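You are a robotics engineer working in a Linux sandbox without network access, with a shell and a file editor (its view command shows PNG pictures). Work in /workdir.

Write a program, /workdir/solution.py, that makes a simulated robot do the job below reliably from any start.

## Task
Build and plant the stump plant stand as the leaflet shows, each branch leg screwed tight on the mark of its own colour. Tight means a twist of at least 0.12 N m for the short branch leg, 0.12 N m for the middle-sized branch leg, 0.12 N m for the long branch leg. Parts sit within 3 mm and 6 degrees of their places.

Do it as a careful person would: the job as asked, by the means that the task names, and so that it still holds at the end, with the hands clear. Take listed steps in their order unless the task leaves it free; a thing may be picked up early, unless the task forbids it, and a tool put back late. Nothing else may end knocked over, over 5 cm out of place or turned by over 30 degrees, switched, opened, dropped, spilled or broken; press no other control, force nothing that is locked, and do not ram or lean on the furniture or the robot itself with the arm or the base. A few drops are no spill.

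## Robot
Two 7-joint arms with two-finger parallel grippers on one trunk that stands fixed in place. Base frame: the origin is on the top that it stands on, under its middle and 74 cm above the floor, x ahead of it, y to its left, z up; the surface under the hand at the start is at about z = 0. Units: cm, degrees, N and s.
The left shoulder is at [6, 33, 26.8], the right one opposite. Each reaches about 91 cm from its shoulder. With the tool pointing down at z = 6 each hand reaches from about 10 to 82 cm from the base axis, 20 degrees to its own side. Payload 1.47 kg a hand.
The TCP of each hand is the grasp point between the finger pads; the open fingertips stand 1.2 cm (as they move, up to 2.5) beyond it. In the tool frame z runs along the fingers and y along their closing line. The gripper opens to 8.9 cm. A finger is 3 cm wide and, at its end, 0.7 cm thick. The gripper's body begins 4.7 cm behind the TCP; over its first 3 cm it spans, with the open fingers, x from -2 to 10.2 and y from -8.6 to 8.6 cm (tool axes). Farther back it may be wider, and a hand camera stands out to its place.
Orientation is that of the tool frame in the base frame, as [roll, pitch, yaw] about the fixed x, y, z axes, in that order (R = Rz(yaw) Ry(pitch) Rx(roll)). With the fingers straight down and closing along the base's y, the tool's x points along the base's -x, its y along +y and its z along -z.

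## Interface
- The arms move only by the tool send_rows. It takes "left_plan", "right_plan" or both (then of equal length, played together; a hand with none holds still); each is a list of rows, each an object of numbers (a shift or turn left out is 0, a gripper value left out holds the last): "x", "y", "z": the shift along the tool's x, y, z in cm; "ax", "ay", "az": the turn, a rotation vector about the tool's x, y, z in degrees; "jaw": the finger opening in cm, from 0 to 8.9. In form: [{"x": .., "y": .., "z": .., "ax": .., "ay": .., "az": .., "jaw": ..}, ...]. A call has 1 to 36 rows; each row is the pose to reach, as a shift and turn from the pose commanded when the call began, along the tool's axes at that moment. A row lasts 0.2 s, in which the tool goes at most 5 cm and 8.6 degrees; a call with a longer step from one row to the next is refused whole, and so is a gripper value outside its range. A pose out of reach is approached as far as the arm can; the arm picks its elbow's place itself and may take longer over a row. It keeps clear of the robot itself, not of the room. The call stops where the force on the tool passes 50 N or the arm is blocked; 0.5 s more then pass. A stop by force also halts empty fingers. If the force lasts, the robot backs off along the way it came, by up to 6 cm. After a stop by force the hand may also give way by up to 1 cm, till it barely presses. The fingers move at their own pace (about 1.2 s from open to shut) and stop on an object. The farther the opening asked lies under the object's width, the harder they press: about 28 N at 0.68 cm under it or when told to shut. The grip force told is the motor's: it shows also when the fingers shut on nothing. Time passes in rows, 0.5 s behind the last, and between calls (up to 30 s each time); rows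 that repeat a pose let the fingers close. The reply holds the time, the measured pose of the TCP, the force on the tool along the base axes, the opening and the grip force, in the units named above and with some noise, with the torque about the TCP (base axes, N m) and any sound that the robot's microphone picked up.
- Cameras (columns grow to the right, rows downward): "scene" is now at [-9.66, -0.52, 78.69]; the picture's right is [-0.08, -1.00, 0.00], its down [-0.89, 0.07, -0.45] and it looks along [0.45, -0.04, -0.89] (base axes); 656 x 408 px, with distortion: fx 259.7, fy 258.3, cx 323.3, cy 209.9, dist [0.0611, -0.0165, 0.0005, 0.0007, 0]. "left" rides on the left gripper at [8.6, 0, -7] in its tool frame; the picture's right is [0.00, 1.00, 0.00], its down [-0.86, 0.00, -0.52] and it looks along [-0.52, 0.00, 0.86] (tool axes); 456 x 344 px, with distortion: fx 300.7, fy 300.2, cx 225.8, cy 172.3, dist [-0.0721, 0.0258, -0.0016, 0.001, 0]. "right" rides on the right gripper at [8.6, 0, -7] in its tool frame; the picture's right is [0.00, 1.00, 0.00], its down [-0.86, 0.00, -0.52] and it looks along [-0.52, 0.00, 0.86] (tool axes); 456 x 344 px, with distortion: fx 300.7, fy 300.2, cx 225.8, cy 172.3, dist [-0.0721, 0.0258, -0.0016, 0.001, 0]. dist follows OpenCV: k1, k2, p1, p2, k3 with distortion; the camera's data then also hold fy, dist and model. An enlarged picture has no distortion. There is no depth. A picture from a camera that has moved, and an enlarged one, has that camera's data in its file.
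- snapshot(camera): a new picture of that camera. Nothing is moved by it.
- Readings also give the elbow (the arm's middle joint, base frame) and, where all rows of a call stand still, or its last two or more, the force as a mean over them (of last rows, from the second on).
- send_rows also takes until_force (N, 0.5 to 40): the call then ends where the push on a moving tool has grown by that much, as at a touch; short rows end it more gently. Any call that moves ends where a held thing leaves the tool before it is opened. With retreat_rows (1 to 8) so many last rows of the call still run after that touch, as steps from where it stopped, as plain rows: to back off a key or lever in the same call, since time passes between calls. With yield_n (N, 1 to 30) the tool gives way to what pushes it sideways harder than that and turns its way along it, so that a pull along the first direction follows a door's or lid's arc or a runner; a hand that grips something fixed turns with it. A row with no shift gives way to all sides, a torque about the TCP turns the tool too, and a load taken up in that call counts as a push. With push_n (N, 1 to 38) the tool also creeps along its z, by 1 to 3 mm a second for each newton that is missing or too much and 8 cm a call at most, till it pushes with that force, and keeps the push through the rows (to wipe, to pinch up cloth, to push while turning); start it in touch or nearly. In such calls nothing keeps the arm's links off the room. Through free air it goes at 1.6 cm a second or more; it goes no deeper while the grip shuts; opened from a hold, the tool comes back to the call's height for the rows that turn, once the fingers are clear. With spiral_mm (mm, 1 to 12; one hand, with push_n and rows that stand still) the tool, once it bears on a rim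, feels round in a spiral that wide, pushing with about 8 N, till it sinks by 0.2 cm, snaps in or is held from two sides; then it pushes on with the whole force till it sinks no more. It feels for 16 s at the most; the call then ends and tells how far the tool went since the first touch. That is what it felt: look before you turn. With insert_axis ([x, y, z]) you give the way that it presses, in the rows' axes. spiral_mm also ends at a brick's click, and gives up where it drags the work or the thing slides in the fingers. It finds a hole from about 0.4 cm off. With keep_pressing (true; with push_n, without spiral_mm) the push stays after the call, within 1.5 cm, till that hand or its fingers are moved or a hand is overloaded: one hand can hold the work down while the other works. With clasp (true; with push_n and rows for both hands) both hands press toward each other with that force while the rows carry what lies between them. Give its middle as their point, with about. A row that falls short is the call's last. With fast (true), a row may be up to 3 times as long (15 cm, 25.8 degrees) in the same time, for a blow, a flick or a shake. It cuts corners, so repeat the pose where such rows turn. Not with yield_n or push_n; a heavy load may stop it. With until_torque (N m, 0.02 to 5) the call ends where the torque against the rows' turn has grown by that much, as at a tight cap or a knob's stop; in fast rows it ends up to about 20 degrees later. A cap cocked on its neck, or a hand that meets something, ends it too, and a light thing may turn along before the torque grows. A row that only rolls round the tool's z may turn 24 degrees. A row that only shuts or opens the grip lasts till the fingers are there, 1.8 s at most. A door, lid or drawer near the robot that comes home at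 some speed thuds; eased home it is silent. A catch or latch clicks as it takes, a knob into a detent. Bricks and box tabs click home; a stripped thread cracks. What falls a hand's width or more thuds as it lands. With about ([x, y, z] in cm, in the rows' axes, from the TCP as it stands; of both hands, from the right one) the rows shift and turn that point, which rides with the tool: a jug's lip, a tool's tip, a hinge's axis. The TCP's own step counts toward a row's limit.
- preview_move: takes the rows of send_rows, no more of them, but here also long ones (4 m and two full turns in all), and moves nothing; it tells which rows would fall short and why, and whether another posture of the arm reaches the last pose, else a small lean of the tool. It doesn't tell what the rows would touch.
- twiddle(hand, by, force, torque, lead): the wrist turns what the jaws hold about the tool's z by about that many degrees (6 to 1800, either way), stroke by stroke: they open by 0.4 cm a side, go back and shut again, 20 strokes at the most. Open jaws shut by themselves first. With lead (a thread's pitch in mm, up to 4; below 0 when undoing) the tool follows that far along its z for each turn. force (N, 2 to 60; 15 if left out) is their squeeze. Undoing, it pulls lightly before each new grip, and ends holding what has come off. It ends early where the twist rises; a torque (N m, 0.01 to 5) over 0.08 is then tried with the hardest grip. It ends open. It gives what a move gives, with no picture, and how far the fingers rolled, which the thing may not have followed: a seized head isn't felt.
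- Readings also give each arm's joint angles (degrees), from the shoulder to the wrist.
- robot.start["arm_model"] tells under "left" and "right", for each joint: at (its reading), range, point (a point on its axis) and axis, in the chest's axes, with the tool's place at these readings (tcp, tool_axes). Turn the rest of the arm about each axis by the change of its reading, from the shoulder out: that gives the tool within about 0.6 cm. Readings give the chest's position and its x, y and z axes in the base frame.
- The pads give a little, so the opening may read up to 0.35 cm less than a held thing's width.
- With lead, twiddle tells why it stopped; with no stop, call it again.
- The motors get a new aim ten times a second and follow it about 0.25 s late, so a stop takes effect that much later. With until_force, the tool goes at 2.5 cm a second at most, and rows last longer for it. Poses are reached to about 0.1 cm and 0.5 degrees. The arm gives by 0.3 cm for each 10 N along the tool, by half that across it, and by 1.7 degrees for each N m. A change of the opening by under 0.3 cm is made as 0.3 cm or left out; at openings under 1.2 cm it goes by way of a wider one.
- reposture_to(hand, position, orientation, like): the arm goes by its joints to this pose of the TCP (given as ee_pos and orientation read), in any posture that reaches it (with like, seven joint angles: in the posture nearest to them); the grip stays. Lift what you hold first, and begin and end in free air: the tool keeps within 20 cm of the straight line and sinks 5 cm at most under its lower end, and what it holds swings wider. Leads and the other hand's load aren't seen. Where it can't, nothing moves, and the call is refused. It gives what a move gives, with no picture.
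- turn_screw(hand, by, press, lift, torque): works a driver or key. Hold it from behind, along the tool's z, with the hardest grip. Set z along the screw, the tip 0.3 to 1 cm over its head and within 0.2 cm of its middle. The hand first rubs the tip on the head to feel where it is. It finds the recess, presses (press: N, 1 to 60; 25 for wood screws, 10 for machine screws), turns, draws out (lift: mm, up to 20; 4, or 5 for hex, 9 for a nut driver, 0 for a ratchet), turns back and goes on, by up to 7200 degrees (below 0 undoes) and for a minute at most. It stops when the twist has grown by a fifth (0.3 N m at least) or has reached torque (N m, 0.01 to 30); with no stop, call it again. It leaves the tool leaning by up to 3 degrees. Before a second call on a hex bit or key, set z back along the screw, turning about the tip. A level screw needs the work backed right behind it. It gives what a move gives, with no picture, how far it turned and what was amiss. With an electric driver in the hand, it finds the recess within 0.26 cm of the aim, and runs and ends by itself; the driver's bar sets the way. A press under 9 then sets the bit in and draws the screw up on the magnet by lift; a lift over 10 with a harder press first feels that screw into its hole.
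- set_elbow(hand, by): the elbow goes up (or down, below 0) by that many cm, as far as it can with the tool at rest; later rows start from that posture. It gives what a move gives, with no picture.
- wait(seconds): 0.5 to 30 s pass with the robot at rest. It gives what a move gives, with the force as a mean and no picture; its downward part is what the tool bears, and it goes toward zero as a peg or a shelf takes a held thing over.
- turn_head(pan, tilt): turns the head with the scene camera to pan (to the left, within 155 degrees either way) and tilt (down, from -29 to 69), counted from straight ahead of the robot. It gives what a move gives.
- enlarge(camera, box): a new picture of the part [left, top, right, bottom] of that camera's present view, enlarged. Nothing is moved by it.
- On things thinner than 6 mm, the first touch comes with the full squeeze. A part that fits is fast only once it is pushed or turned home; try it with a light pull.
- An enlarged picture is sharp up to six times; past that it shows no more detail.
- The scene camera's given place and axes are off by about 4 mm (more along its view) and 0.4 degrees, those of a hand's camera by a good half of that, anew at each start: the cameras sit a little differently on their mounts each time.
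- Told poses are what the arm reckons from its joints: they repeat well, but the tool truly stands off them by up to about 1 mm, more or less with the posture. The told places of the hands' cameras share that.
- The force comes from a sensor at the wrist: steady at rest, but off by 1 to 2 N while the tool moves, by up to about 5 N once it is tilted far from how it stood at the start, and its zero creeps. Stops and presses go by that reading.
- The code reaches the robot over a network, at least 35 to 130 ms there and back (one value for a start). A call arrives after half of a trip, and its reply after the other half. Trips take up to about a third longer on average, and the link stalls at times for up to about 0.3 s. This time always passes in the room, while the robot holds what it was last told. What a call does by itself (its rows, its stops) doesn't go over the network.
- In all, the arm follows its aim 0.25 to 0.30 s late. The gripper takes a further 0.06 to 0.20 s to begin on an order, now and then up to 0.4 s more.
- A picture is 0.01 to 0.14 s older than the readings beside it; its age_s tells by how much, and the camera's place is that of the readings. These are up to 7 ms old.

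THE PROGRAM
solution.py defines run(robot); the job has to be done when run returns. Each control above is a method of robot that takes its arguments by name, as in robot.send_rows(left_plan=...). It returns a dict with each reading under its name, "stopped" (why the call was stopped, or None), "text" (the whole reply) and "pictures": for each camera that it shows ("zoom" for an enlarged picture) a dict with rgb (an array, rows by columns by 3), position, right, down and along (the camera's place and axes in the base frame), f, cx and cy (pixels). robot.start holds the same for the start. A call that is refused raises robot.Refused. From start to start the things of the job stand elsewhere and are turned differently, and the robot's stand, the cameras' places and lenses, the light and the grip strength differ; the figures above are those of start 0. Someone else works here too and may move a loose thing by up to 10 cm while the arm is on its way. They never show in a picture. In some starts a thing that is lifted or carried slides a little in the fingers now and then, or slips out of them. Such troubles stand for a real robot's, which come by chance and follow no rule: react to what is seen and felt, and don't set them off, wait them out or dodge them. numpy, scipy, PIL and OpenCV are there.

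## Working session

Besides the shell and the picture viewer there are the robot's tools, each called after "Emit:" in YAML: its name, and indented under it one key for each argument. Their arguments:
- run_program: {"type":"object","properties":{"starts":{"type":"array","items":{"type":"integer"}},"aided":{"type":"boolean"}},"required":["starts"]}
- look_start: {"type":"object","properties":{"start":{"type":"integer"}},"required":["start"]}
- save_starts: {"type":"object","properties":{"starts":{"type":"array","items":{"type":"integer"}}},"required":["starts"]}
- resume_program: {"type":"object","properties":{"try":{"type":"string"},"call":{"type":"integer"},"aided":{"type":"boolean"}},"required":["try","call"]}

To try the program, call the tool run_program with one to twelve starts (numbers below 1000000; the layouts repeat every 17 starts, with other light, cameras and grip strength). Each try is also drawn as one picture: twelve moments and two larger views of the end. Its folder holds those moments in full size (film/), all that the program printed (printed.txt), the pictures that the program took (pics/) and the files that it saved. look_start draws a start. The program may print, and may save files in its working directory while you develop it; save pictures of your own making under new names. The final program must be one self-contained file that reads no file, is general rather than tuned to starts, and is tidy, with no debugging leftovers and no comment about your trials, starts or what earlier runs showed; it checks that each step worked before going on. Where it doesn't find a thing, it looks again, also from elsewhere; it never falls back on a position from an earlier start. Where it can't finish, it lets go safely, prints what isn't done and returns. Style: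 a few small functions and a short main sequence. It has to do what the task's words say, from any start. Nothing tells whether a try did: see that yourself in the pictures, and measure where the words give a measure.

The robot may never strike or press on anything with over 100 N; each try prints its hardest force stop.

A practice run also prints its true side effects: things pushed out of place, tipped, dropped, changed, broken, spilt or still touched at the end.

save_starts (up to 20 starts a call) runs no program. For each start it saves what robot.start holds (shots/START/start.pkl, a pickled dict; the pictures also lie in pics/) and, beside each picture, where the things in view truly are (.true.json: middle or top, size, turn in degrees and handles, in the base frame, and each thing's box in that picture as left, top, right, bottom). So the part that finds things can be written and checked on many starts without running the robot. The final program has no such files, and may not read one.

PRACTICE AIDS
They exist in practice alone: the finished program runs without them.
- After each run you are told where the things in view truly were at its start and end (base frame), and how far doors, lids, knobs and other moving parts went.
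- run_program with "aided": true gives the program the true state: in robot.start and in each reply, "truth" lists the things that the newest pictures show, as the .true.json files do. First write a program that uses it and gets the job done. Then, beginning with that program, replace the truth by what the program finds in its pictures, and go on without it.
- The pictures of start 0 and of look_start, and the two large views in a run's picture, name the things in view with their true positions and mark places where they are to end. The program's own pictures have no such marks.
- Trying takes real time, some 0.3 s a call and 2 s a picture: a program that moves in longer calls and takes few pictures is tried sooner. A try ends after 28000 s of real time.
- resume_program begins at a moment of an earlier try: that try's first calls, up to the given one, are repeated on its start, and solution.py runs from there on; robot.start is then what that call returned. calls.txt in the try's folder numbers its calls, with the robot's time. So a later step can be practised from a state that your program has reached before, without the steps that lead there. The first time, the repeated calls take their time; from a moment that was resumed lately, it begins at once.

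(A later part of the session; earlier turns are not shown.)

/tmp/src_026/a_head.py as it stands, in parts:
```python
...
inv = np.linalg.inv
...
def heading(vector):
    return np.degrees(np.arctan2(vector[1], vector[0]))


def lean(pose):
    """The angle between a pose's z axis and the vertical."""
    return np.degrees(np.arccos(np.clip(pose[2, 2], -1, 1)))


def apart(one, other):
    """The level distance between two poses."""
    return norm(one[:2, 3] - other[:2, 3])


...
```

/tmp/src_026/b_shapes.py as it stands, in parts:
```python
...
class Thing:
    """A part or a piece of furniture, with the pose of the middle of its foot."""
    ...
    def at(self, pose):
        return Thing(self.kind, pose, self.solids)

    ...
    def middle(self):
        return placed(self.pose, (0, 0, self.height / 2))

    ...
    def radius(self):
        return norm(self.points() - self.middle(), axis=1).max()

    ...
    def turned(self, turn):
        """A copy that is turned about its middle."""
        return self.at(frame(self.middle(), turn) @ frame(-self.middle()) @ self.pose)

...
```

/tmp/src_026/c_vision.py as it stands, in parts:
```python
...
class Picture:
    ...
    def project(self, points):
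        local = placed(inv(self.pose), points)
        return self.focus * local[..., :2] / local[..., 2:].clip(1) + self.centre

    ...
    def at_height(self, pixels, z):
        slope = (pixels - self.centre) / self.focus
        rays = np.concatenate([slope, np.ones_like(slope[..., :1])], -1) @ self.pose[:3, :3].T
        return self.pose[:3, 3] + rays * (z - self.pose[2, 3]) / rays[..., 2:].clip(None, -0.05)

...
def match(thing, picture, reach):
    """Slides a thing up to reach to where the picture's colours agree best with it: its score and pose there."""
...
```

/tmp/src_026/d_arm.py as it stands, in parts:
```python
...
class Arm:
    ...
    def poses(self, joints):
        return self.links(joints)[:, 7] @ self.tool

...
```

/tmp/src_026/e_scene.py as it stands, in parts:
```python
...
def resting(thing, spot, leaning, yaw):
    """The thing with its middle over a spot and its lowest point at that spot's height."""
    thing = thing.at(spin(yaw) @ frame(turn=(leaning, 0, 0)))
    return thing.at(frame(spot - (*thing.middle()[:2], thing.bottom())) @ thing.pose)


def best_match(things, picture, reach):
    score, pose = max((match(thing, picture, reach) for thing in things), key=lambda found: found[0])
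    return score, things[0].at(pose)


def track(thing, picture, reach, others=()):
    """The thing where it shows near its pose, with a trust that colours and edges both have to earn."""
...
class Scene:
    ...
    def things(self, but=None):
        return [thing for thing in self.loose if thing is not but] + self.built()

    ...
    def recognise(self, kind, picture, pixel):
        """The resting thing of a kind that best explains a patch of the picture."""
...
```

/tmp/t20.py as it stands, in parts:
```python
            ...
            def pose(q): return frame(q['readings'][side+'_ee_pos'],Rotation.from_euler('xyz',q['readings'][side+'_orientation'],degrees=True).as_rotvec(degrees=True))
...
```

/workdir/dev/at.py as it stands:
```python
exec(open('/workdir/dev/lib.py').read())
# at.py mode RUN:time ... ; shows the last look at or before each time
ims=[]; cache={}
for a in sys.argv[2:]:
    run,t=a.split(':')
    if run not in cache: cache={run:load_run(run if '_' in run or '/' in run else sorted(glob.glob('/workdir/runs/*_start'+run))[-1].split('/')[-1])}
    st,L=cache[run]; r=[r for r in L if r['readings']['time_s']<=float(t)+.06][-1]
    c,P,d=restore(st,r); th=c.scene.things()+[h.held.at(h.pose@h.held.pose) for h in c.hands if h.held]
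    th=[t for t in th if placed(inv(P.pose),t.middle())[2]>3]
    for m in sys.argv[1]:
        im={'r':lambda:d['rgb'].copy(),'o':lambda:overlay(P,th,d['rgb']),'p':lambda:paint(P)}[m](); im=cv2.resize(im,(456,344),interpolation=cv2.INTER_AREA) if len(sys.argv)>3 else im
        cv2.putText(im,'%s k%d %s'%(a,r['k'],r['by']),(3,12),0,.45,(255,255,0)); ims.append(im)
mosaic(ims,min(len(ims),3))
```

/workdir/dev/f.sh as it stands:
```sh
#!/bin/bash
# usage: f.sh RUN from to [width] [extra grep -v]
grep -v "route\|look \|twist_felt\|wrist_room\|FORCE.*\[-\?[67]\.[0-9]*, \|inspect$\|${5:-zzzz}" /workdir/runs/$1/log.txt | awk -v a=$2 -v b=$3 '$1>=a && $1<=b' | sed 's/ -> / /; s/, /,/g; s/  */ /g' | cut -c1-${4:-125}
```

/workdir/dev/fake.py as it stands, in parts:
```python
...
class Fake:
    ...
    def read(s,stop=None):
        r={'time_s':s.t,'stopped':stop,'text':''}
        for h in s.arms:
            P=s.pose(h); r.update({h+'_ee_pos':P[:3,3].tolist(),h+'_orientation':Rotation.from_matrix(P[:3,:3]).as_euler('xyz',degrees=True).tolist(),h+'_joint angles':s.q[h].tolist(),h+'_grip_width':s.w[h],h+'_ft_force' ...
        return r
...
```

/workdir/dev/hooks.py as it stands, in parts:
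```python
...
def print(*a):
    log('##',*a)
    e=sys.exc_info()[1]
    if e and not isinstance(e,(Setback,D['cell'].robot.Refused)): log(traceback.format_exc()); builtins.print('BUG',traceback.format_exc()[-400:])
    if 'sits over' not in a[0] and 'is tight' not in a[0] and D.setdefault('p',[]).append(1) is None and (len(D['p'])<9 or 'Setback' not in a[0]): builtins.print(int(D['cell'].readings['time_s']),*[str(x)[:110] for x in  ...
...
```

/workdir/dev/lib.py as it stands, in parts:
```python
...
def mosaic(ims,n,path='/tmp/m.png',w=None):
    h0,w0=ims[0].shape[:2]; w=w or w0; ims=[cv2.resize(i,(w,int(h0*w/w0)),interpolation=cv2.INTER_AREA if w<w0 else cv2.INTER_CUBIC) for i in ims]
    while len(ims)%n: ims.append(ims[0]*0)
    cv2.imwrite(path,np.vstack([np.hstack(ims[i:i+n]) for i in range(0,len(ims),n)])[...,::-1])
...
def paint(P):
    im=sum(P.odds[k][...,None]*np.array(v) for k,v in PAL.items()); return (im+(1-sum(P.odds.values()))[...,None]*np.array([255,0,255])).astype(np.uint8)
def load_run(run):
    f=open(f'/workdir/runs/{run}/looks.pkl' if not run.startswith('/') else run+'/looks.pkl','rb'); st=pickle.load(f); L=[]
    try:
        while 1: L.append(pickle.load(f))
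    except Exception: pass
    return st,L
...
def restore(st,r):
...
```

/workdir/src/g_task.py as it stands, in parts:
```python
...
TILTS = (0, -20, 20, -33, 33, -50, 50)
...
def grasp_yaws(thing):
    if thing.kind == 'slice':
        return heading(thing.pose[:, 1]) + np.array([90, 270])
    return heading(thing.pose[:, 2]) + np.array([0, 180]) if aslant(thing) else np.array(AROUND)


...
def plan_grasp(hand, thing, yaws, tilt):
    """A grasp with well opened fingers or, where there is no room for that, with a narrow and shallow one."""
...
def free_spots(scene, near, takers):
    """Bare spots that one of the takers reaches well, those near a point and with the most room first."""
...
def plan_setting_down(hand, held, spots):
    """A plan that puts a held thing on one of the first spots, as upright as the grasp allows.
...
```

```bash
cd /workdir && python3 dev/at.py rop 026_start34:110.7 026_start34:120.8 && sed -n 1,253p src/c_vision.py
```

```text
# ---------------------------------------------------------------- pictures

class Picture:
    """An undistorted picture with its camera's pose and, for each pixel, the odds of each colour."""

    def __init__(self, data, mount=np.eye(4)):
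        self.rgb = cv2.GaussianBlur(data['rgb'].astype(np.float32), (0, 0), 0.7)
        self.size = np.array(self.rgb.shape[1::-1])
        axes = Rotation.from_matrix(np.c_[data['right'], data['down'], data['along']])
        self.pose = frame(data['position'], axes.as_rotvec(degrees=True)) @ mount
        self.focus, self.centre = data['f'], np.array([data['cx'], data['cy']])
        self.depth = np.full(self.rgb.shape[:2], np.inf, np.float32)
        self.open = np.isinf(self.depth)
        self.odds = None

    def project(self, points):
        local = placed(inv(self.pose), points)
        return self.focus * local[..., :2] / local[..., 2:].clip(1) + self.centre

    def scale(self, points):
        """Pixels to the cm at these points."""
        return self.focus / placed(inv(self.pose), points)[..., 2].clip(1)

    def error(self, point):
        """How far off a place that is measured in this picture may be: more from afar and at a flat angle."""
        sight = self.pose[:3, 3] - point
        return sight @ sight / max(sight[2], 1) / 80

    def at_height(self, pixels, z):
        slope = (pixels - self.centre) / self.focus
        rays = np.concatenate([slope, np.ones_like(slope[..., :1])], -1) @ self.pose[:3, :3].T
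        return self.pose[:3, 3] + rays * (z - self.pose[2, 3]) / rays[..., 2:].clip(None, -0.05)

    def read(self, layer, pixels):
        """The values of a layer at these pixels, 0 outside the picture."""
        x, y = np.moveaxis(np.rint(pixels).astype(int), -1, 0)
        inside = (x >= 0) & (y >= 0) & (x < self.size[0]) & (y < self.size[1])
        return layer[y.clip(0, self.size[1] - 1), x.clip(0, self.size[0] - 1)] * inside

    def shown(self, thing):
        """The share of a thing that is in the picture with nothing known in front of it."""
        return np.mean(self.read(self.depth > self.focus / self.scale(thing.middle()), self.project(thing.points())))

    def hull(self, points):
        return cv2.convexHull(self.project(points).clip(-9000, 9000).astype(np.int32))

    def area(self, points):
        """The mask of what the hull of these points covers."""
        return cv2.fillConvexPoly(np.zeros(self.open.shape, np.uint8), self.hull(points), 1)

    def hide(self, clusters):
        """Leave out what the hulls of these clusters of points cover, and note how far away they are."""
        depths = [placed(inv(self.pose), points)[:, 2].min() for points in clusters]
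        for k in np.argsort(depths)[::-1]:
            if depths[k] > 1:
                cv2.fillConvexPoly(self.depth, self.hull(clusters[k]), depths[k])
        self.open = np.isinf(self.depth)

    def near(self, thing, margin):
        """The part of the picture that shows a thing and a margin round it, open but for what stands in front."""
        pixels, scale = self.project(thing.points()), self.scale(thing.middle())
        low = np.clip(pixels.min(0) - margin * scale - 8, 0, self.size - 2).astype(int)
        high = np.clip(pixels.max(0) + margin * scale + 8, low + 2, self.size).astype(int)
        box, part = np.s_[low[1]:high[1], low[0]:high[0]], copy.copy(self)
        part.rgb, part.depth, part.size, part.centre = self.rgb[box], self.depth[box], high - low, self.centre - low
        part.open = part.depth > self.focus / scale
        part.odds = {colour: layer[box] for colour, layer in self.odds.items()}
        return part

    def sort_colours(self, table_colour):
        tone = tones(self.rgb, table_colour).reshape(-1, 3)
        odds = dict.fromkeys([colour for colour, _, _ in COLOURS], 0)
        for colour, mean, spread in COLOURS:
            whiten = np.zeros((3, 3), np.float32)
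            whiten[np.tril_indices(3)] = spread
            off = (tone - np.float32(mean)) @ whiten
            odds[colour] += np.prod(whiten.diagonal()) * (1 + np.einsum('ij,ij->i', off, off) / 9) ** -6
        total = sum(odds.values()) + 1
        self.odds = {colour: (odds[colour] / total).reshape(self.open.shape) for colour in odds}
        self.odds['plank'] = self.odds['wood'] + 0.7 * self.odds['bark']


def stitch(whole, tiles, zoom):
    """A finer picture from a whole view and enlarged parts of it, each brought to the whole view's exposure."""
    rgb = cv2.resize(whole['rgb'], None, fx=zoom, fy=zoom)
    focus, centre = whole['f'] * zoom, (np.array([whole['cx'], whole['cy']]) + 0.5) * zoom - 0.5
    for tile in tiles:
        ratio = focus / tile['f']
        warp = np.c_[np.eye(2) * ratio, centre - ratio * np.array([tile['cx'], tile['cy']])]
        fine = cv2.warpAffine(tile['rgb'], warp, rgb.shape[1::-1])
        inside = cv2.erode(fine.any(2).astype(np.uint8), np.ones((5, 5))) > 0
        rgb[inside] = (fine[inside] * (rgb[inside].mean(0) / fine[inside].mean(0))).clip(0, 255)
    return dict(whole, rgb=rgb, f=focus, cx=centre[0], cy=centre[1])


def tones(rgb, table_colour):
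    """Brightness and two hues, as logarithms against the table's colour."""
    red, green, blue = np.moveaxis(np.log(rgb / np.float32(table_colour) + np.float32(0.1)), -1, 0)
    return np.stack([(red + green + blue) / 3, red - green, blue - green], -1)


def facing(points, picture):
    """Which faces of a loft are turned towards the camera."""
    onward = np.roll(points, -1, 1)
    normals = np.cross(onward[:-1] - points[1:], onward[1:] - points[:-1])
    return np.einsum('ijk,ijk->ij', normals, picture.pose[:3, 3] - points[:-1]) > 1e-9


def draw(things, picture):
    """Numbers each pixel by the band of the things that it should show; gives the bands' colours too."""
    colours, quads, numbers, heights = ['table'], [], [], []
    for thing in things:
        for solid, points in zip(thing.solids, thing.lofts()):
            row, side = np.nonzero(facing(points, picture))
            corners = row[:, None] + [0, 0, 1, 1], (side[:, None] + [0, 1, 1, 0]) % SIDES
            quads.append(picture.project(points)[corners])
            heights.append(points[..., 2][corners].mean(1))
            numbers.append(solid.band[row] + len(colours))
            colours += solid.colours
    quads, numbers = np.rint(np.vstack(quads).clip(-9000, 9000) * 16).astype(np.int32), np.hstack(numbers).tolist()
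    bands = np.zeros(picture.open.shape, np.uint16)
    for k in np.argsort(np.hstack(heights)):
        cv2.fillConvexPoly(bands, quads[k], numbers[k], shift=4)
    return bands, np.array(colours)


def spread_out(pixels, count):
    return pixels[np.random.default_rng(0).permutation(len(pixels))[:count]]


def match(thing, picture, reach):
    """Slides a thing up to reach to where the picture's colours agree best with it: its score and pose there."""
    middle, picture = thing.middle(), picture.near(thing, reach + 0.5)
    scale = picture.scale(middle)
    bands, colours = draw([thing], picture)
    left, top, width, height = cv2.boundingRect((bands > 0).astype(np.uint8))
    if not set(colours[np.unique(bands)[1:]]) & set(picture.odds):
        return 0, thing.pose
    rim = int(0.5 * scale) + 1
    bands = np.pad(bands[top:top + height, left:left + width], rim)
    around = cv2.dilate(bands, np.ones((2 * rim + 1,) * 2)) * (bands == 0)
    steps = np.linspace(-reach, reach, 2 * int(np.clip(reach / 0.2, 4, 11)) + 1) * scale
    shifts = np.array(list(itertools.product(steps, steps)))
    agree, seen, spill, whole = 0, 0, 0, 0
    for colour in sorted(set(colours[np.unique(bands)[1:]]) & set(picture.odds)):
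        inside, outside = (np.argwhere((colours == colour)[layer])[:, ::-1] + (left - rim, top - rim)
                           for layer in (bands, around))
        weight = np.sqrt(len(inside))
        spots = spread_out(inside, 60) + shifts[:, None]
        free = picture.read(picture.open, spots)
        agree = agree + weight * (picture.read(picture.odds[colour], spots) * free).mean(1)
        seen, whole = seen + weight * free.mean(1), whole + weight
        if len(outside):
            spots = spread_out(outside, 40) + shifts[:, None]
            spilt = picture.read(picture.odds[colour], spots) * picture.read(picture.open, spots)
            spill = spill + spilt.mean(1) * len(outside) / np.count_nonzero(around)
    scores = agree / np.maximum(seen, 0.75 * whole) - 0.5 * spill
    best = np.argmax(scores - 0.01 * norm(shifts, axis=1) / scale)
    return scores[best], frame(picture.at_height(picture.project(middle) + shifts[best], middle[2]) - middle) @ thing.pose


def outline(thing, others, picture):
    """Points on the edges that a thing should show, the edges' normals in the picture, and the colours either side."""
    bands, colours = draw([thing, *others], picture)
    starts, ends, owners, first = [], [], [], 1
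    for solid, points in zip(thing.solids, thing.lofts()):
        front, number = facing(points, picture), solid.band + first
        shown = np.pad(front * number[:, None], ((1, 1), (0, 0)))
        row, side = np.nonzero((shown[:-1] != shown[1:]) & (np.diff(np.r_[0, number, 0]) != 0)[:, None])
        starts.append(points[row, side])
        ends.append(points[row, (side + 1) % SIDES])
        owners.append(np.c_[shown[row, side], shown[row + 1, side]])
        row, side = np.nonzero(front != np.roll(front, 1, 1))
        starts.append(points[row, side])
        ends.append(points[row + 1, side])
        owners.append(np.c_[number[row], number[row]])
        first += len(solid.colours)
    starts, ends, owners = np.vstack(starts), np.vstack(ends), np.vstack(owners)
    points = (starts + ends) / 2
    along = picture.project(ends) - picture.project(starts)
    length = norm(along, axis=1)
    normals = along[:, ::-1] * (1, -1) / length[:, None].clip(1e-6)
    probes = picture.project(points)[:, None] + np.array([-1.6, 1.6])[:, None] * normals[:, None]
    sides = picture.read(bands, probes)
    own = ((sides[:, :, None] == owners[:, None]) & (owners[:, None] > 0)).any((1, 2))
    keep = own & (sides[:, 0] != sides[:, 1]) & picture.read(picture.open, probes).all(1) & (length > 0.3)
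    keep &= (colours[sides] != 'rough').all(1)
    return points[keep], normals[keep], colours[sides[keep]]


def edge_strengths(picture, pixels, normals, colours, offsets):
    """How much each place along each normal looks like the edge between the two colours."""
    lines = pixels[:, None] + offsets[:, None] * normals[:, None]
    strands = [(lines + side * normals[:, None, ::-1] * (1, -1)).astype(np.float32) for side in (-1.2, 0, 1.2)]

    def across(layer):
        return np.mean([cv2.remap(layer, strand, None, cv2.INTER_LINEAR, borderMode=cv2.BORDER_REPLICATE)
                        for strand in strands], 0)

    shade = across(np.sqrt(picture.rgb))
    strength = norm(np.gradient(shade, offsets, axis=1), axis=2)
    change = np.zeros_like(strength)
    for colour in set(colours.flat) & set(picture.odds):
        odds = np.pad(across(picture.odds[colour]), ((0, 0), (4, 4)), 'edge')
        change += (odds[:, 8:] - odds[:, :-8]) * np.diff((colours == colour).astype(int))
    return strength * (0.5 + change.clip(-0.4, 1.5) * 0.7)


Fit = namedtuple('Fit', 'pose share mount')


def fit(thing, others, pictures, slack, axes=np.eye(4), reach=0.35):
    """Lays a thing's outline on the edges in the pictures.

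    The slack holds how far it may be off along and about three axes through its middle and, with six more numbers,
    how far the camera may be off on its mount. The share is that of the outline which found an edge.
    """
    pivot = frame(thing.middle(), twist(axes)[3:])
    pictures = [picture.near(thing, 2 * reach) for picture in pictures]
    slack, moved = np.pad(np.array(slack, float), (0, 12 - len(slack))), np.zeros(12)

    def seeming(by, camera):
        return camera @ inv(camera @ frame(by[6:9], by[9:])) @ pivot @ frame(by[:3], by[3:6]) @ inv(pivot)

    for span in np.array([1, 0.5]) * reach * max(picture.scale(thing.middle()) for picture in pictures):
        span, parts = np.clip(span, 3, 40), []
        offsets = np.arange(-np.ceil(span) - 2, np.ceil(span) + 2.1, 0.5)
        for picture in pictures:
            points, normals, colours = outline(thing.at(seeming(moved, picture.pose) @ thing.pose), others, picture)
            if len(points) > 11:
                pixels = picture.project(points)
                slopes = [((picture.project(placed(seeming(by, picture.pose), points)) - pixels) * normals).sum(1) * 100
                          for by in np.diag(slack) / 100]
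                trust = np.where((colours == 'bark').any(1), 0.6, 1) * min(1, 100 / len(points))
                parts.append((np.transpose(slopes), trust, edge_strengths(picture, pixels, normals, colours, offsets)))
        if not parts:
            return Fit(thing.pose, 0, np.eye(4))
        step, share = snap(*map(np.concatenate, zip(*parts)), offsets, moved / slack.clip(1e-9))
        moved = moved + step * slack
    return Fit(pivot @ frame(moved[:3], moved[3:6]) @ inv(pivot) @ thing.pose, share, frame(moved[6:9], moved[9:]))


def snap(slopes, trust, strength, offsets, spent):
    """The step that draws outline points to the strongest edges near them, first widely and then closely."""
    peaks = strength.clip(0, 1) * (strength >= np.maximum(np.roll(strength, 1, 1), np.roll(strength, -1, 1)))
    step = np.zeros_like(spent)
    for blur in np.geomspace(offsets[-1] - 2, 0.8, 8):
        votes = peaks * np.exp(-0.5 * ((offsets - (slopes @ step)[:, None]) / blur) ** 2)
        near = strength ** 2 * (np.abs(offsets - offsets[votes.argmax(1), None]) < 1.1) + 1e-9
        weighted = slopes.T * trust * votes.max(1).clip(0, 0.5)
        step = np.linalg.solve(weighted @ slopes + np.eye(len(step)), weighted @ (near @ offsets / near.sum(1)) - spent)
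    return step, np.mean(votes.max(1) > 0.08)
```

View /tmp/m.png

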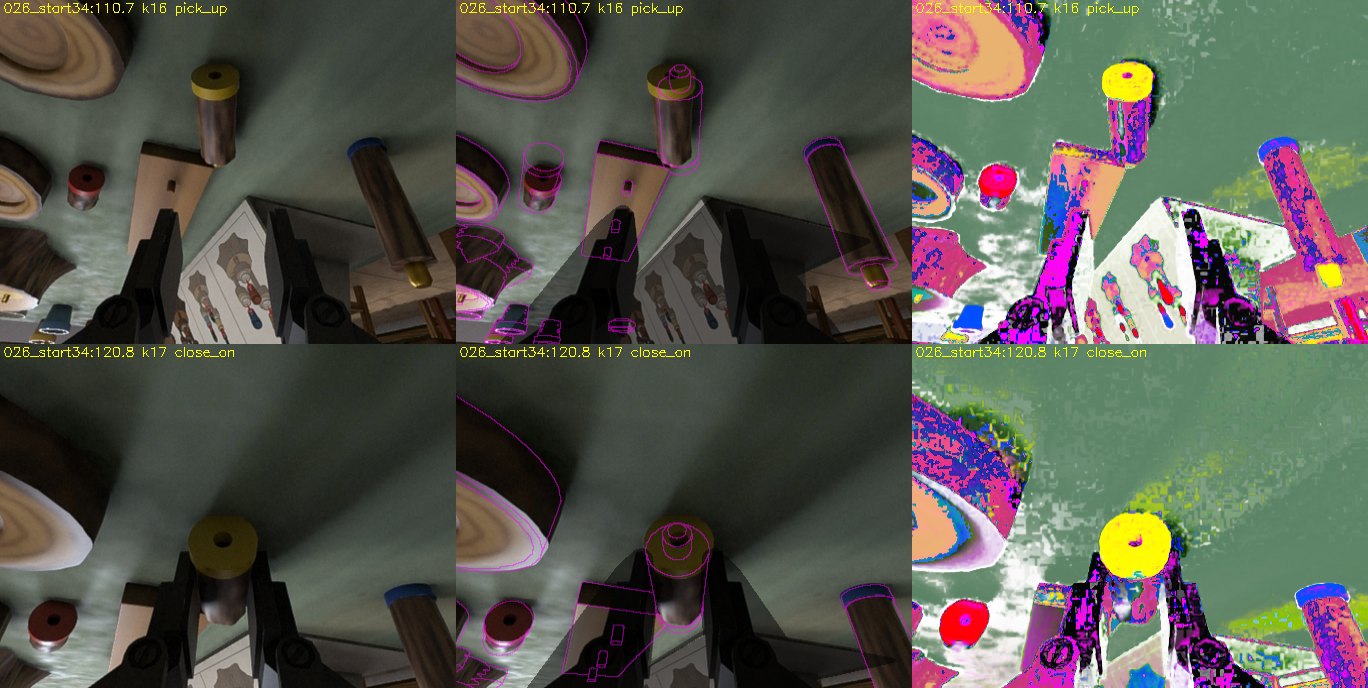

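```bash
cd /workdir && sed -i 's/(1-sum(P.odds.values()))/(1-sum(P.odds[k] for k in PAL))/' dev/lib.py && sed -n 30,58p src/b_shapes.py && cat > /tmp/t38.py <<'E'
exec(open('/workdir/dev/lib.py').read())
st,L=load_run('026_start34')
for k in (16,):
    c,P,d=restore(st,L[k]); s=c.scene
    th=[t for t in s.loose if t.kind=='middle leg' and t.middle()[1]>10][0]; s.loose.remove(th)
    others=[o for o in s.things() if apart(o.pose,th.pose)<18]
    for a in (0,180):
        g=th.turned((0,0,a)); sc,g2=best_match([g],P,1.5); t=track(g,P,1.5,others); print(a,sc,t.trust,t.middle())
    r=s.recognise('middle leg',P,P.project(th.middle())); print(r.trust,r.middle(),lean(r.pose),heading(r.pose[:,2]),heading(th.pose[:,2]))
    model=Thing('middle leg',np.eye(4)); spot=P.at_height(P.project(th.middle()),1.15)-(0,0,1.15)
    print([(round(heading(resting(model,spot,90,y).pose[:,2])),round(match(resting(model,spot,90,y),P,.7*model.radius())[0],2)) for y in range(0,360,20)])
    mosaic([paint(P)],1)
E
python3 /tmp/t38.py
```

```text
        out = np.abs(points[:, None, :2]) - self.halves + self.corners[:, None]
        side = norm(out.clip(0), axis=2) + out.max(2).clip(None, 0) - self.corners
        over = np.maximum(self.floors - points[:, 2:], points[:, 2:] - self.ceilings)
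        return (np.hypot(side.clip(0), over.clip(0)) + np.maximum(side, over).clip(None, 0)).min(1)


def leg_shape(length, colour):
    return [Solid([(0, 0, 'bark'), (0, 1.15, colour), (0.6, 1.15, colour), (0.6, 1.1, 'bark'),
                   (length, 1.1, 'bark'), (length, 0.48, 'yellow'), (length + 0.85, 0.48, 'yellow'),
                   (length + 1.05, 0.3, 'yellow'), (length + 1.05, 0, None)])]


def pot_shape(colour):
    return [Solid([(0, 0, colour), (0, 1.65, colour), (3.05, 2.1, colour), (3.05, 2.4, colour), (4.1, 2.4, colour),
                   (4.1, 2.05, colour), (0.55, 1.4, 'rough'), (0.55, 0, None)])]


def plant_shape(colour, outline):
    return [Solid([(0, 0, 'black'), (0, 1.3, 'black'), (3.1, 1.83, 'grey')] + [(z, r, colour) for z, r in outline])]


MARKS = {'red': -90, 'yellow': 30, 'blue': 150}
STUDS = {colour: spin(angle) @ frame((5, 0, 5)) for colour, angle in MARKS.items()}
STUMP = [Solid([(0, 8.2, 'rough'), (2, 7.6, 'bark'), (5, 7.15, 'bark'), (5, 6.8, 'wood'), (5, 0, None)])]
STUMP += [Solid([(0, 2, 'rough'), (1.2, 1.9, 'rough'), (3, 0, None)], placed(spin(angle), (8, 0, 0))[:2])
          for angle in range(0, 360, 60)]
STUMP += [Solid([(5.01, 1.4, colour), (5.01, 0.3, 'yellow'), (5.8, 0.3, 'yellow'), (5.8, 0, None)], stud[:2, 3])
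          for colour, stud in STUDS.items()]
STRIP_HEIGHT = 1.2
0 0.41992176784124835 0.2810920660740595 [21.30042401 14.90999413  1.15345   ]
180 0.5642967347238383 0.5179544401877444 [21.8865734  14.74411282  1.15345   ]
0.2810715554427946 [21.27795768 14.90686256  1.15345   ] 89.99999999999999 161.8327762443593 159.6993810758204
[(-90, np.float64(0.17)), (-70, np.float64(0.3)), (-50, np.float64(0.35)), (-30, np.float64(0.45)), (-10, np.float64(0.47)), (10, np.float64(0.26)), (30, np.float64(0.24)), (50, np.float64(0.22)), (70, np.float64(0.19)), (90, np.float64(0.24)), (110, np.float64(0.23)), (130, np.float64(0.38)), (150, np.float64(0.45)), (170, np.float64(0.45)), (-170, np.float64(0.32)), (-150, np.float64(0.27)), (-130, np.float64(0.19)), (-110, np.float64(0.22))]
```

```bash
cd /workdir && dev/f.sh 026_start34 715 1110 130 "locate_stand\|under\|seat \|peer\|load moved\|touch_down\|survey\|close_on" | head -48; echo ....; dev/f.sh 026_start34 1335 1580 150 "locate_stand\|peer\|close_on" | head -50
```

```text
 715.4 ## Setback: the middle leg did not find its seat.
 730.8 release middle leg 0.60 [48,-14] tilt 0
 736.0 pick_up middle leg 0.60 [48,-14] left cost 1.6 tilt -0 w 3.7
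 744.0 scrutinise middle leg 0.25 [48,-13] err [0.26,0.6,-0.05] lean 0/180
 744.0 lose middle leg 0.25 [48,-13] examine
 764.2 admit middle leg 0.47 [49,-13] err [0.6,0.2,-0.05] lean 0/180
 764.2 pick_up middle leg 0.47 [49,-13] left cost 2.5 tilt -0 w 3.7
 768.1 scrutinise middle leg 0.16 [48,-14] err [-0.34,-0.3,-0.05] lean 0/180
 768.1 lose middle leg 0.16 [48,-14] examine
 775.8 admit middle leg 0.32 [38,-19] L90 err [-9.72,-5.12,-2.25] lean 90/180 dyaw -82.9
 786.3 lose middle leg 0.32 [38,-19] L90 review
 786.3 admit middle leg 0.42 [49,-13] err [0.52,0.21,-0.05] lean 0/180
 790.0 lose middle leg 0.42 [49,-13] review
 790.0 admit middle leg 0.36 [33,-26] err [-15.36,-12.04,-0.05] lean 0/180
 798.2 pick_up saucer 0.88 [42,-28] left cost 5.7 tilt -0 w 6.6
 812.5 scrutinise saucer 0.83 [42,-28] err [0.11,0.0,0.0] lean 0/0
 812.5 admit middle leg 0.51 [48,-13] err [0.09,0.56,-0.05] lean 0/180
 824.6 pick_up w 5.15
 838.9 release saucer 0.60 [25,-31] tilt -0
 838.9 pick_up middle leg 0.51 [48,-13] left cost 2.4 tilt -0 w 3.7
 843.4 scrutinise middle leg 0.25 [48,-13] err [0.1,0.16,-0.05] lean 0/180
 843.4 lose middle leg 0.25 [48,-13] examine
 851.0 lose middle leg 0.36 [33,-26] review
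 851.0 admit middle leg 0.33 [48,-13] err [0.25,0.01,-0.05] lean 0/180
 864.4 lose middle leg 0.34 [48,-13] review
 864.4 admit middle leg 0.31 [38,-21] L90 err [-10.03,-7.78,-2.25] lean 90/180 dyaw 3.1
 875.8 lose middle leg 0.31 [38,-21] L90 review
 894.6 admit middle leg 0.31 [38,-20] err [-9.82,-6.43,-0.05] lean 0/180
 894.6 ## Setback: no hand can get at the middle leg.
 921.6 lose middle leg 0.31 [38,-20] review
 921.6 admit middle leg 0.34 [33,-25] L90 err [-14.95,-11.76,-2.25] lean 90/180 dyaw 21.7
 942.0 lose middle leg 0.31 [36,-23] L90 review
 942.0 admit middle leg 0.34 [37,-22] L90 err [-11.39,-8.13,-2.25] lean 90/180 dyaw -1.4
 942.0 ## Setback: no hand can get at the middle leg.
 975.1 admit middle leg 0.49 [49,-13] err [0.41,0.59,-0.05] lean 0/180
 975.1 pick_up middle leg 0.49 [49,-13] right cost 3.1 tilt -0 w 3.7
 980.9 scrutinise middle leg 0.26 [48,-13] err [0.09,0.09,-0.05] lean 0/180
 980.9 lose middle leg 0.26 [48,-13] examine
 988.6 lose middle leg 0.34 [37,-22] L90 review
 988.6 admit middle leg 0.43 [30,-9] err [-17.88,4.08,-0.05] lean 0/180
1001.1 lose middle leg 0.43 [30,-9] review
1001.1 admit middle leg 0.34 [32,-26] err [-15.79,-12.41,-0.05] lean 0/180
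1007.4 lose middle leg 0.34 [32,-26] review
1007.4 admit middle leg 0.34 [37,-21] L90 z5.0 err [-10.72,-7.1,2.75] lean 90/180 dyaw 1.8
1017.7 lose middle leg 0.34 [37,-21] L90 z5.0 review
1017.7 admit middle leg 0.33 [33,-26] err [-15.5,-12.31,-0.05] lean 0/180
1023.9 pick_up saucer 0.60 [25,-31] left cost 4.4 tilt -0 w 6.6
1035.7 scrutinise saucer 0.86 [25,-30] err [0.1,0.02,0.0] lean 0/0
....
1335.2 ## The long leg is tight.
1335.2 pick_up slice 0.75 [7,-10] left cost 2.6 tilt -0 w 7.3
1346.8 scrutinise slice 0.00 [7,-10] err [8.93,4.07,0.0] lean 0/0 dyaw 71.5 hole 0.98
1346.8 lose slice 0.00 [7,-10] examine
1346.8 admit slice 0.70 [-2,-14] err [0.19,-0.05,0.0] lean 0/0 dyaw 0.8
1346.8 pick_up slice 0.60 [17,-5] left cost 0.7 tilt -0 w 7.3
1350.7 scrutinise slice 0.69 [17,-5] err [0.07,-0.07,-0.0] lean 0/0 dyaw -0.2 hole 0.9
1361.3 pick_up w 5.81
1361.3 mount left red 1
1364.5 load moved [-0.02,0.01,0.16] [-0.37,3.23] w 5.81 err [0.14,0.01,0.13] lean 0/0 dyaw 3.6 ADOPT [0.0,3.23] err [0.14,0.01,0.13] lean 0/0 dyaw 0.4
1372.2 touch_down 0.99 off [0.05,0.0] [0.4,-0.4,-0.7]
1390.4 sink True [-0.6,0.06,0.12] [-0.4,-2.9,3.2]
1394.3 release slice 0.60 [33,-22] z8.1 tilt 0
1394.3 seat red 1 False trust 0.61 [-0.36,0.37,1.51] err [0.2,0.11,0.05] lean 0/0 dyaw 1.5
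1394.3 seat red 1 False trust 0.58 [0.16,0.09,4.63] err [0.21,0.12,0.05] lean 0/0 dyaw 2.0
1394.3 unmount red 1
1394.3 ## Setback: the slice does not sit in its place.
1394.3 pick_up slice 0.58 [33,-22] z8.0 left cost 1.0 tilt -0 w 7.3
1405.2 propped slice 0.62 [33,-22] z8.0 => slice 0.69 [33,-22] z7.8
1405.2 scrutinise slice 0.69 [33,-22] z7.8 err [0.03,-0.03,-0.2] lean 1/0 dyaw 0.4 hole 0.97
1428.0 pick_up w 5.81
1428.0 mount left red 1
1432.4 load moved [-0.1,-0.01,0.04] [-0.25,0.05] w 5.81 err [0.1,0.05,-0.21] lean 0/0 dyaw 0.3
1442.1 touch_down -0.26 off [-0.01,0.0] [0.4,-0.2,0.7]
1442.1 sink True [-0.01,0.0,-0.26] [0.4,-0.2,0.7]
1445.4 release slice 0.60 [33,-22] z7.8 tilt 0
1445.4 seat red 1 True trust 0.55 [-0.11,-0.03,3.97] err [0.06,-0.08,0.05] lean 0/0 dyaw 4.5
1445.4 ## The slice sits over the red mark.
1445.4 ## Setback: no hand can get at the slice.
1454.0 survey slice 0.75 [14,9] | strip 0.55 [30,6] | orange pot 0.71 [66,-31] | blue pot 0.82 [54,-28] | yellow pot 0.66 [62,-40] | rosette 0.57 [29,
1462.8 seat red 1 True trust 0.68 [-0.04,0.02,1.36] err [0.08,-0.05,0.05] lean 0/0 dyaw 2.0
1462.8 pick_up slice 0.75 [14,9] left cost 2.3 tilt -0 w 7.3
1470.1 scrutinise slice 0.74 [14,9] err [0.16,0.02,-0.0] lean 0/0 dyaw 2.6 hole 0.96
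1479.9 pick_up w 5.81
1479.9 mount left yellow 1
1482.2 load moved [-0.07,-0.04,0.07] [-0.26,0.22] w 5.81 err [0.17,-0.01,0.06] lean 0/0 dyaw 1.9
1490.8 touch_down -0.03 off [0.02,-0.08] [0.8,-0.2,1.4]
1490.8 sink True [0.02,-0.08,-0.03] [0.8,-0.2,1.4]
1494.3 release slice 0.60 [32,-13] z10.6 tilt -0
1494.3 seat yellow 1 True trust 0.69 [-0.05,0.06,-1.29] err [0.18,-0.01,0.05] lean 0/0 dyaw 1.4
1494.3 ## The slice sits over the yellow mark.
1494.3 ## Setback: no hand can get at the slice.
1501.8 survey strip 0.55 [30,6] | orange pot 0.71 [66,-31] | blue pot 0.82 [54,-28] | yellow pot 0.66 [62,-40] | rosette 0.61 [29,-40] | barrel 0.59 [
1512.5 seat red 1 True trust 0.64 [0.11,0.01,1.27] err [0.05,-0.0,0.05] lean 0/0 dyaw 1.5
1523.6 seat yellow 1 True trust 0.57 [0.01,0.02,-3.75] err [0.08,0.05,0.05] lean 0/0 dyaw -1.0
1523.6 shove slice 0.70 [-2,-14]
1548.8 lose slice 0.70 [-2,-14] shove
1551.5 NOROUTE right [32.0,-34.0,63.0,155.0,-139.0,-49.0,121.0] [80.0,-42.0,-0.0,142.0,-0.0,80.0,50.0] [10.76,-6.32,28.94] [0.03,4.0] [0.03,-0.25,-3.6
1563.6 admit slice 0.78 [2,-13] err [0.15,-0.14,0.0] lean 0/0 dyaw 7.0
1563.6 pick_up slice 0.78 [2,-13] right cost 5.5 tilt -0 w 7.3
```

```bash
cd /workdir && grep -n "##" runs/026_start41/log.txt | grep -v "sits over\|is tight" | cut -c1-80 | uniq -c -f2 | head; grep "NOROUTE" runs/026_start41/log.txt | sed 's/\.0//g; s/, /,/g' | cut -c1-230 | awk 'NR<3 || NR%8==0'; echo; dev/f.sh 026_start36 290 660 130 "locate_stand\|under\|seat \|peer\|load moved\|touch_down\|survey\|close_on" | uniq -c -f1 | head -50
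```

```text
      1 221: 509.5 ## Setback: the slice slipped out of the fingers.
      1 232: 537.7 ## Setback: the fingers missed the slice.
      3 261: 595.1 ## Setback: no hand can get at the slice.
     15 340: 750.4 ## Setback: the right arm has no clear way.
      1 609:1110.4 ## The stand is built and planted.
 715.5  NOROUTE right [31,-3,-1,31,0,5,-150] [26,-41,64,158,-133,-54,114] [-1.35,-14.88,9.92] [4,0.61] [4,4,4,4,4,3.57,4,3.99,-0.37,-4.98,-2.53,0.61]
 750.4  NOROUTE right [25,-42,64,158,-133,-55,114] [32,-34,0,147,1,67,103] [31.44,-171,23.14] [0.59,4] [0.59,-3.56,-2.56,1.28,4,4,4,4,4,4,4,4]
 750.4  NOROUTE right [25,-42,64,158,-133,-55,114] [32,-34,0,147,1,67,103] [31.44,-171,23.14] [0.59,4] [0.59,-3.56,-2.56,1.28,4,4,4,4,4,4,4,4]
 750.4  NOROUTE right [25,-42,64,158,-133,-55,114] [21,-36,-0,148,-1,68,-87] [33.32,-22.7,23.14] [0.59,4] [0.59,-2.83,-1.71,2.71,4,4,4,4,4,4,4,4]

      1  301.2 pick_up w 2.23
      1  312.9 release middle leg 0.60 [11,11] L90 tilt 0
      1  312.9 lose middle leg 0.60 [11,11] L90 set_down
      1  316.5 admit middle leg 0.36 [25,-21] L90 err [14.22,-31.37,0.05] lean 90/90 dyaw -21.8
      1  316.5 admit middle leg 0.53 [11,10] L90 err [0.38,-0.32,0.05] lean 90/90 dyaw -87.7
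      1  316.5 admit middle leg 0.57 [25,6] z1.2 err [13.89,-4.24,3.45] lean 0/90
      1  316.5 pick_up middle leg 0.57 [25,6] z1.2 right cost 2.8 tilt -0 w 3.7
      1  328.3 propped middle leg 0.21 [25,7] z1.2 => middle leg 0.33 [24,9] L22 z0.8
      1  328.3 scrutinise middle leg 0.33 [24,9] L22 z0.8 err [13.68,-1.4,3.25] lean 22/90 dyaw -78.3
      1  328.3 lose middle leg 0.36 [25,-21] L90 examine
      1  328.3 lose middle leg 0.53 [11,10] L90 examine
      1  328.3 admit middle leg 0.49 [11,11] L90 err [0.01,-0.1,0.05] lean 90/90 dyaw 90.0
      1  332.5 lose middle leg 0.33 [24,9] L22 z0.8 review
      1  332.5 pick_up middle leg 0.65 [11,11] L90 right cost 13.5 tilt -0 w 3.7
      1  347.1 scrutinise middle leg 0.73 [11,11] L90 err [-0.04,0.01,0.05] lean 90/90 dyaw 89.9
      1  358.6 pick_up w 2.23
      1  370.6 release middle leg 0.60 [14,13] L90 tilt 0
      1  370.6 lose middle leg 0.60 [14,13] L90 set_down
      1  378.2 admit middle leg 0.77 [14,13] L90 err [-0.11,-0.08,0.05] lean 90/90 dyaw 89.5
      1  378.2 pick_up middle leg 0.77 [14,13] L90 right cost 13.4 tilt -0 w 3.7
      1  392.4 scrutinise middle leg 0.68 [14,13] L90 err [-0.1,-0.06,0.05] lean 90/90 dyaw 89.5
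      1  402.5 pick_up w 2.23
      1  417.2 release middle leg 0.60 [14,13] L90 tilt -0
      1  417.2 lose middle leg 0.60 [14,13] L90 set_down
      1  421.4 admit yellow pot 0.69 [-38,19] err [-102.9,46.72,-0.05] lean 0/0
      1  421.4 admit middle leg 0.62 [14,13] L90 err [-0.04,-0.09,0.05] lean 90/90 dyaw 90.0
      1  421.4 pick_up middle leg 0.62 [14,13] L90 right cost 14.3 tilt -0 w 3.7
      1  436.1 scrutinise middle leg 0.79 [14,13] L90 err [-0.09,-0.02,0.05] lean 90/90 dyaw -89.7
      1  447.5 pick_up w 2.23
      1  460.9 release middle leg 0.60 [14,13] L90 tilt 0
      1  460.9 lose middle leg 0.60 [14,13] L90 set_down
      1  466.1 admit middle leg 0.67 [14,13] L90 err [-0.03,-0.03,0.05] lean 90/90 dyaw -89.5
      1  466.1 pick_up middle leg 0.67 [14,13] L90 right cost 16.0 tilt -0 w 3.7
      1  479.3 scrutinise middle leg 0.76 [14,13] L90 err [-0.02,-0.01,0.05] lean 90/90 dyaw -89.7
      1  491.1 pick_up w 2.21
      1  503.6 release middle leg 0.60 [14,13] L90 tilt 0
      1  503.6 lose middle leg 0.60 [14,13] L90 set_down
      1  509.6 admit middle leg 0.46 [14,13] L90 err [0.57,-0.41,0.05] lean 90/90 dyaw 89.6
      1  509.6 pick_up middle leg 0.46 [14,13] L90 right cost 15.8 tilt -0 w 3.7
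      1  520.3 scrutinise middle leg 0.69 [14,13] L90 err [-0.01,-0.09,0.05] lean 90/90 dyaw 89.6
      1  530.8 pick_up w 2.23
      1  543.9 release middle leg 0.60 [14,13] L90 tilt -0
      1  543.9 lose middle leg 0.60 [14,13] L90 set_down
      1  548.6 admit middle leg 0.54 [14,13] L90 err [-0.1,-0.08,0.05] lean 90/90 dyaw 89.7
      1  548.6 pick_up middle leg 0.54 [14,13] L90 right cost 15.8 tilt -0 w 3.7
      1  561.0 scrutinise middle leg 0.62 [14,13] L90 err [-0.06,-0.05,0.05] lean 90/90 dyaw 89.6
      1  572.7 pick_up w 2.23
      1  585.1 release middle leg 0.60 [16,16] L90 tilt 0
      1  585.1 lose middle leg 0.60 [17,16] L90 set_down
      1  589.0 admit yellow pot 0.63 [-48,-1] L76 err [-112.23,26.47,0.0] lean 76/0 dyaw -34.8
```

```bash
cd /workdir && dev/f.sh 026_start36 270 300 130 "locate_stand\|under\|seat \|peer\|load moved\|touch_down\|survey\|close_on"; dev/f.sh 026_start36 590 700 130 "locate_stand\|under\|seat \|peer\|load moved\|touch_down\|survey\|close_on"|head; cat > /tmp/t39.py <<'E'
exec(open('/workdir/dev/lib.py').read())
st,L=load_run('026_start36')
r=[r for r in L if r['readings']['time_s']<=392.5][-1]
c,P,d=restore(st,r); s=c.scene
th=[t for t in s.loose if t.kind=='middle leg'][0]
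print([(t.kind,t.middle()[:2].round().tolist()) for t in s.things()]); print('leg',th.middle(),heading(th.pose[:,2]))
spots=free_spots(s,th.middle(),c.hands); print(spots[:8,:2].round().tolist(),len(spots))
for hand in c.hands:
  for tilt in TILTS:
    for y in grasp_yaws(th):
        p=plan_grasp(hand,th,[y],tilt)
        if p:
            held=th.at(inv(p.poses[-1])@th.pose); o=plan_setting_down(hand,held,spots)
            print(hand.side,tilt,round(y),'%.1f'%p.cost,o and ('%.1f'%o.cost,round(lean(o.poses[-1]@held.pose)),o.poses[-1][:2,3].round()))
E
python3 /tmp/t39.py
```

```text
 273.7 release middle leg 0.60 [11,11] L90 tilt 0
 273.7 lose middle leg 0.60 [11,11] L90 set_down
 276.6 admit middle leg 0.61 [11,11] L90 err [-0.04,-0.2,0.05] lean 90/90 dyaw 89.8
 276.6 pick_up middle leg 0.61 [11,11] L90 right cost 12.8 tilt -0 w 3.7
 289.6 scrutinise middle leg 0.59 [11,11] L90 err [-0.02,-0.09,0.05] lean 90/90 dyaw 89.7
 597.5 propped middle leg 0.00 [28,9] => middle leg 0.43 [29,9] L20
 597.5 scrutinise middle leg 0.43 [29,9] L20 err [12.47,-7.42,2.25] lean 20/90 dyaw -64.9
 597.5 lose middle leg 0.33 [17,16] L90 examine
 597.5 admit middle leg 0.66 [16,16] L90 err [-0.09,-0.22,0.05] lean 90/90 dyaw -90.0
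 597.5 pick_up middle leg 0.66 [16,16] L90 right cost 14.1 tilt 20 w 3.7
 611.9 scrutinise middle leg 0.58 [16,16] L90 err [-0.08,-0.07,0.05] lean 90/90 dyaw 89.6
 611.9 lose middle leg 0.43 [29,9] L20 examine
 611.9 pick_up middle leg 0.58 [16,16] L90 right cost 14.2 tilt -0 w 3.7
 626.4 scrutinise middle leg 0.65 [16,16] L90 err [-0.09,-0.09,0.05] lean 90/90 dyaw 89.6
 638.0 pick_up w 2.23
[('slice', [23.0, -4.0]), ('strip', [29.0, 4.0]), ('slice', [10.0, -21.0]), ('slice', [3.0, -12.0]), ('orange pot', [49.0, -26.0]), ('blue pot', [48.0, -17.0]), ('yellow pot', [65.0, -28.0]), ('rosette', [51.0, -53.0]), ('barrel cactus', [30.0, -48.0]), ('column cactus', [75.0, -31.0]), ('long leg', [25.0, 7.0]), ('saucer', [39.0, -14.0]), ('saucer', [44.0, -34.0]), ('saucer', [53.0, -41.0]), ('middle leg', [14.0, 13.0]), ('stump', [28.0, -27.0]), ('short leg', [24.0, -24.0])]
leg [13.5917413  13.42006161  1.15345   ] 159.53332511706444
[[28.0, 22.0], [25.0, 25.0], [22.0, 22.0], [25.0, 19.0], [31.0, 19.0], [11.0, 5.0], [19.0, 19.0], [14.0, 2.0]] 26
left 0 160 4.8 ('13.2', 90, array([25., 19.]))
left -20 160 2.7 ('13.6', 90, array([25., 25.]))
left -20 340 6.0 ('14.2', 90, array([14., -9.]))
left 20 160 6.2 ('5.6', 0, array([ 15., -10.]))
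left -33 160 4.3 ('15.8', 90, array([22., 22.]))
left -33 340 6.5 ('13.5', 90, array([14., -9.]))
right 0 160 0.5 ('11.8', 90, array([28., 22.]))
right 0 340 2.1 ('11.9', 90, array([28., 22.]))
right -20 160 2.0 ('12.8', 90, array([22., 22.]))
right -33 160 3.8 ('13.7', 90, array([22., 22.]))
```

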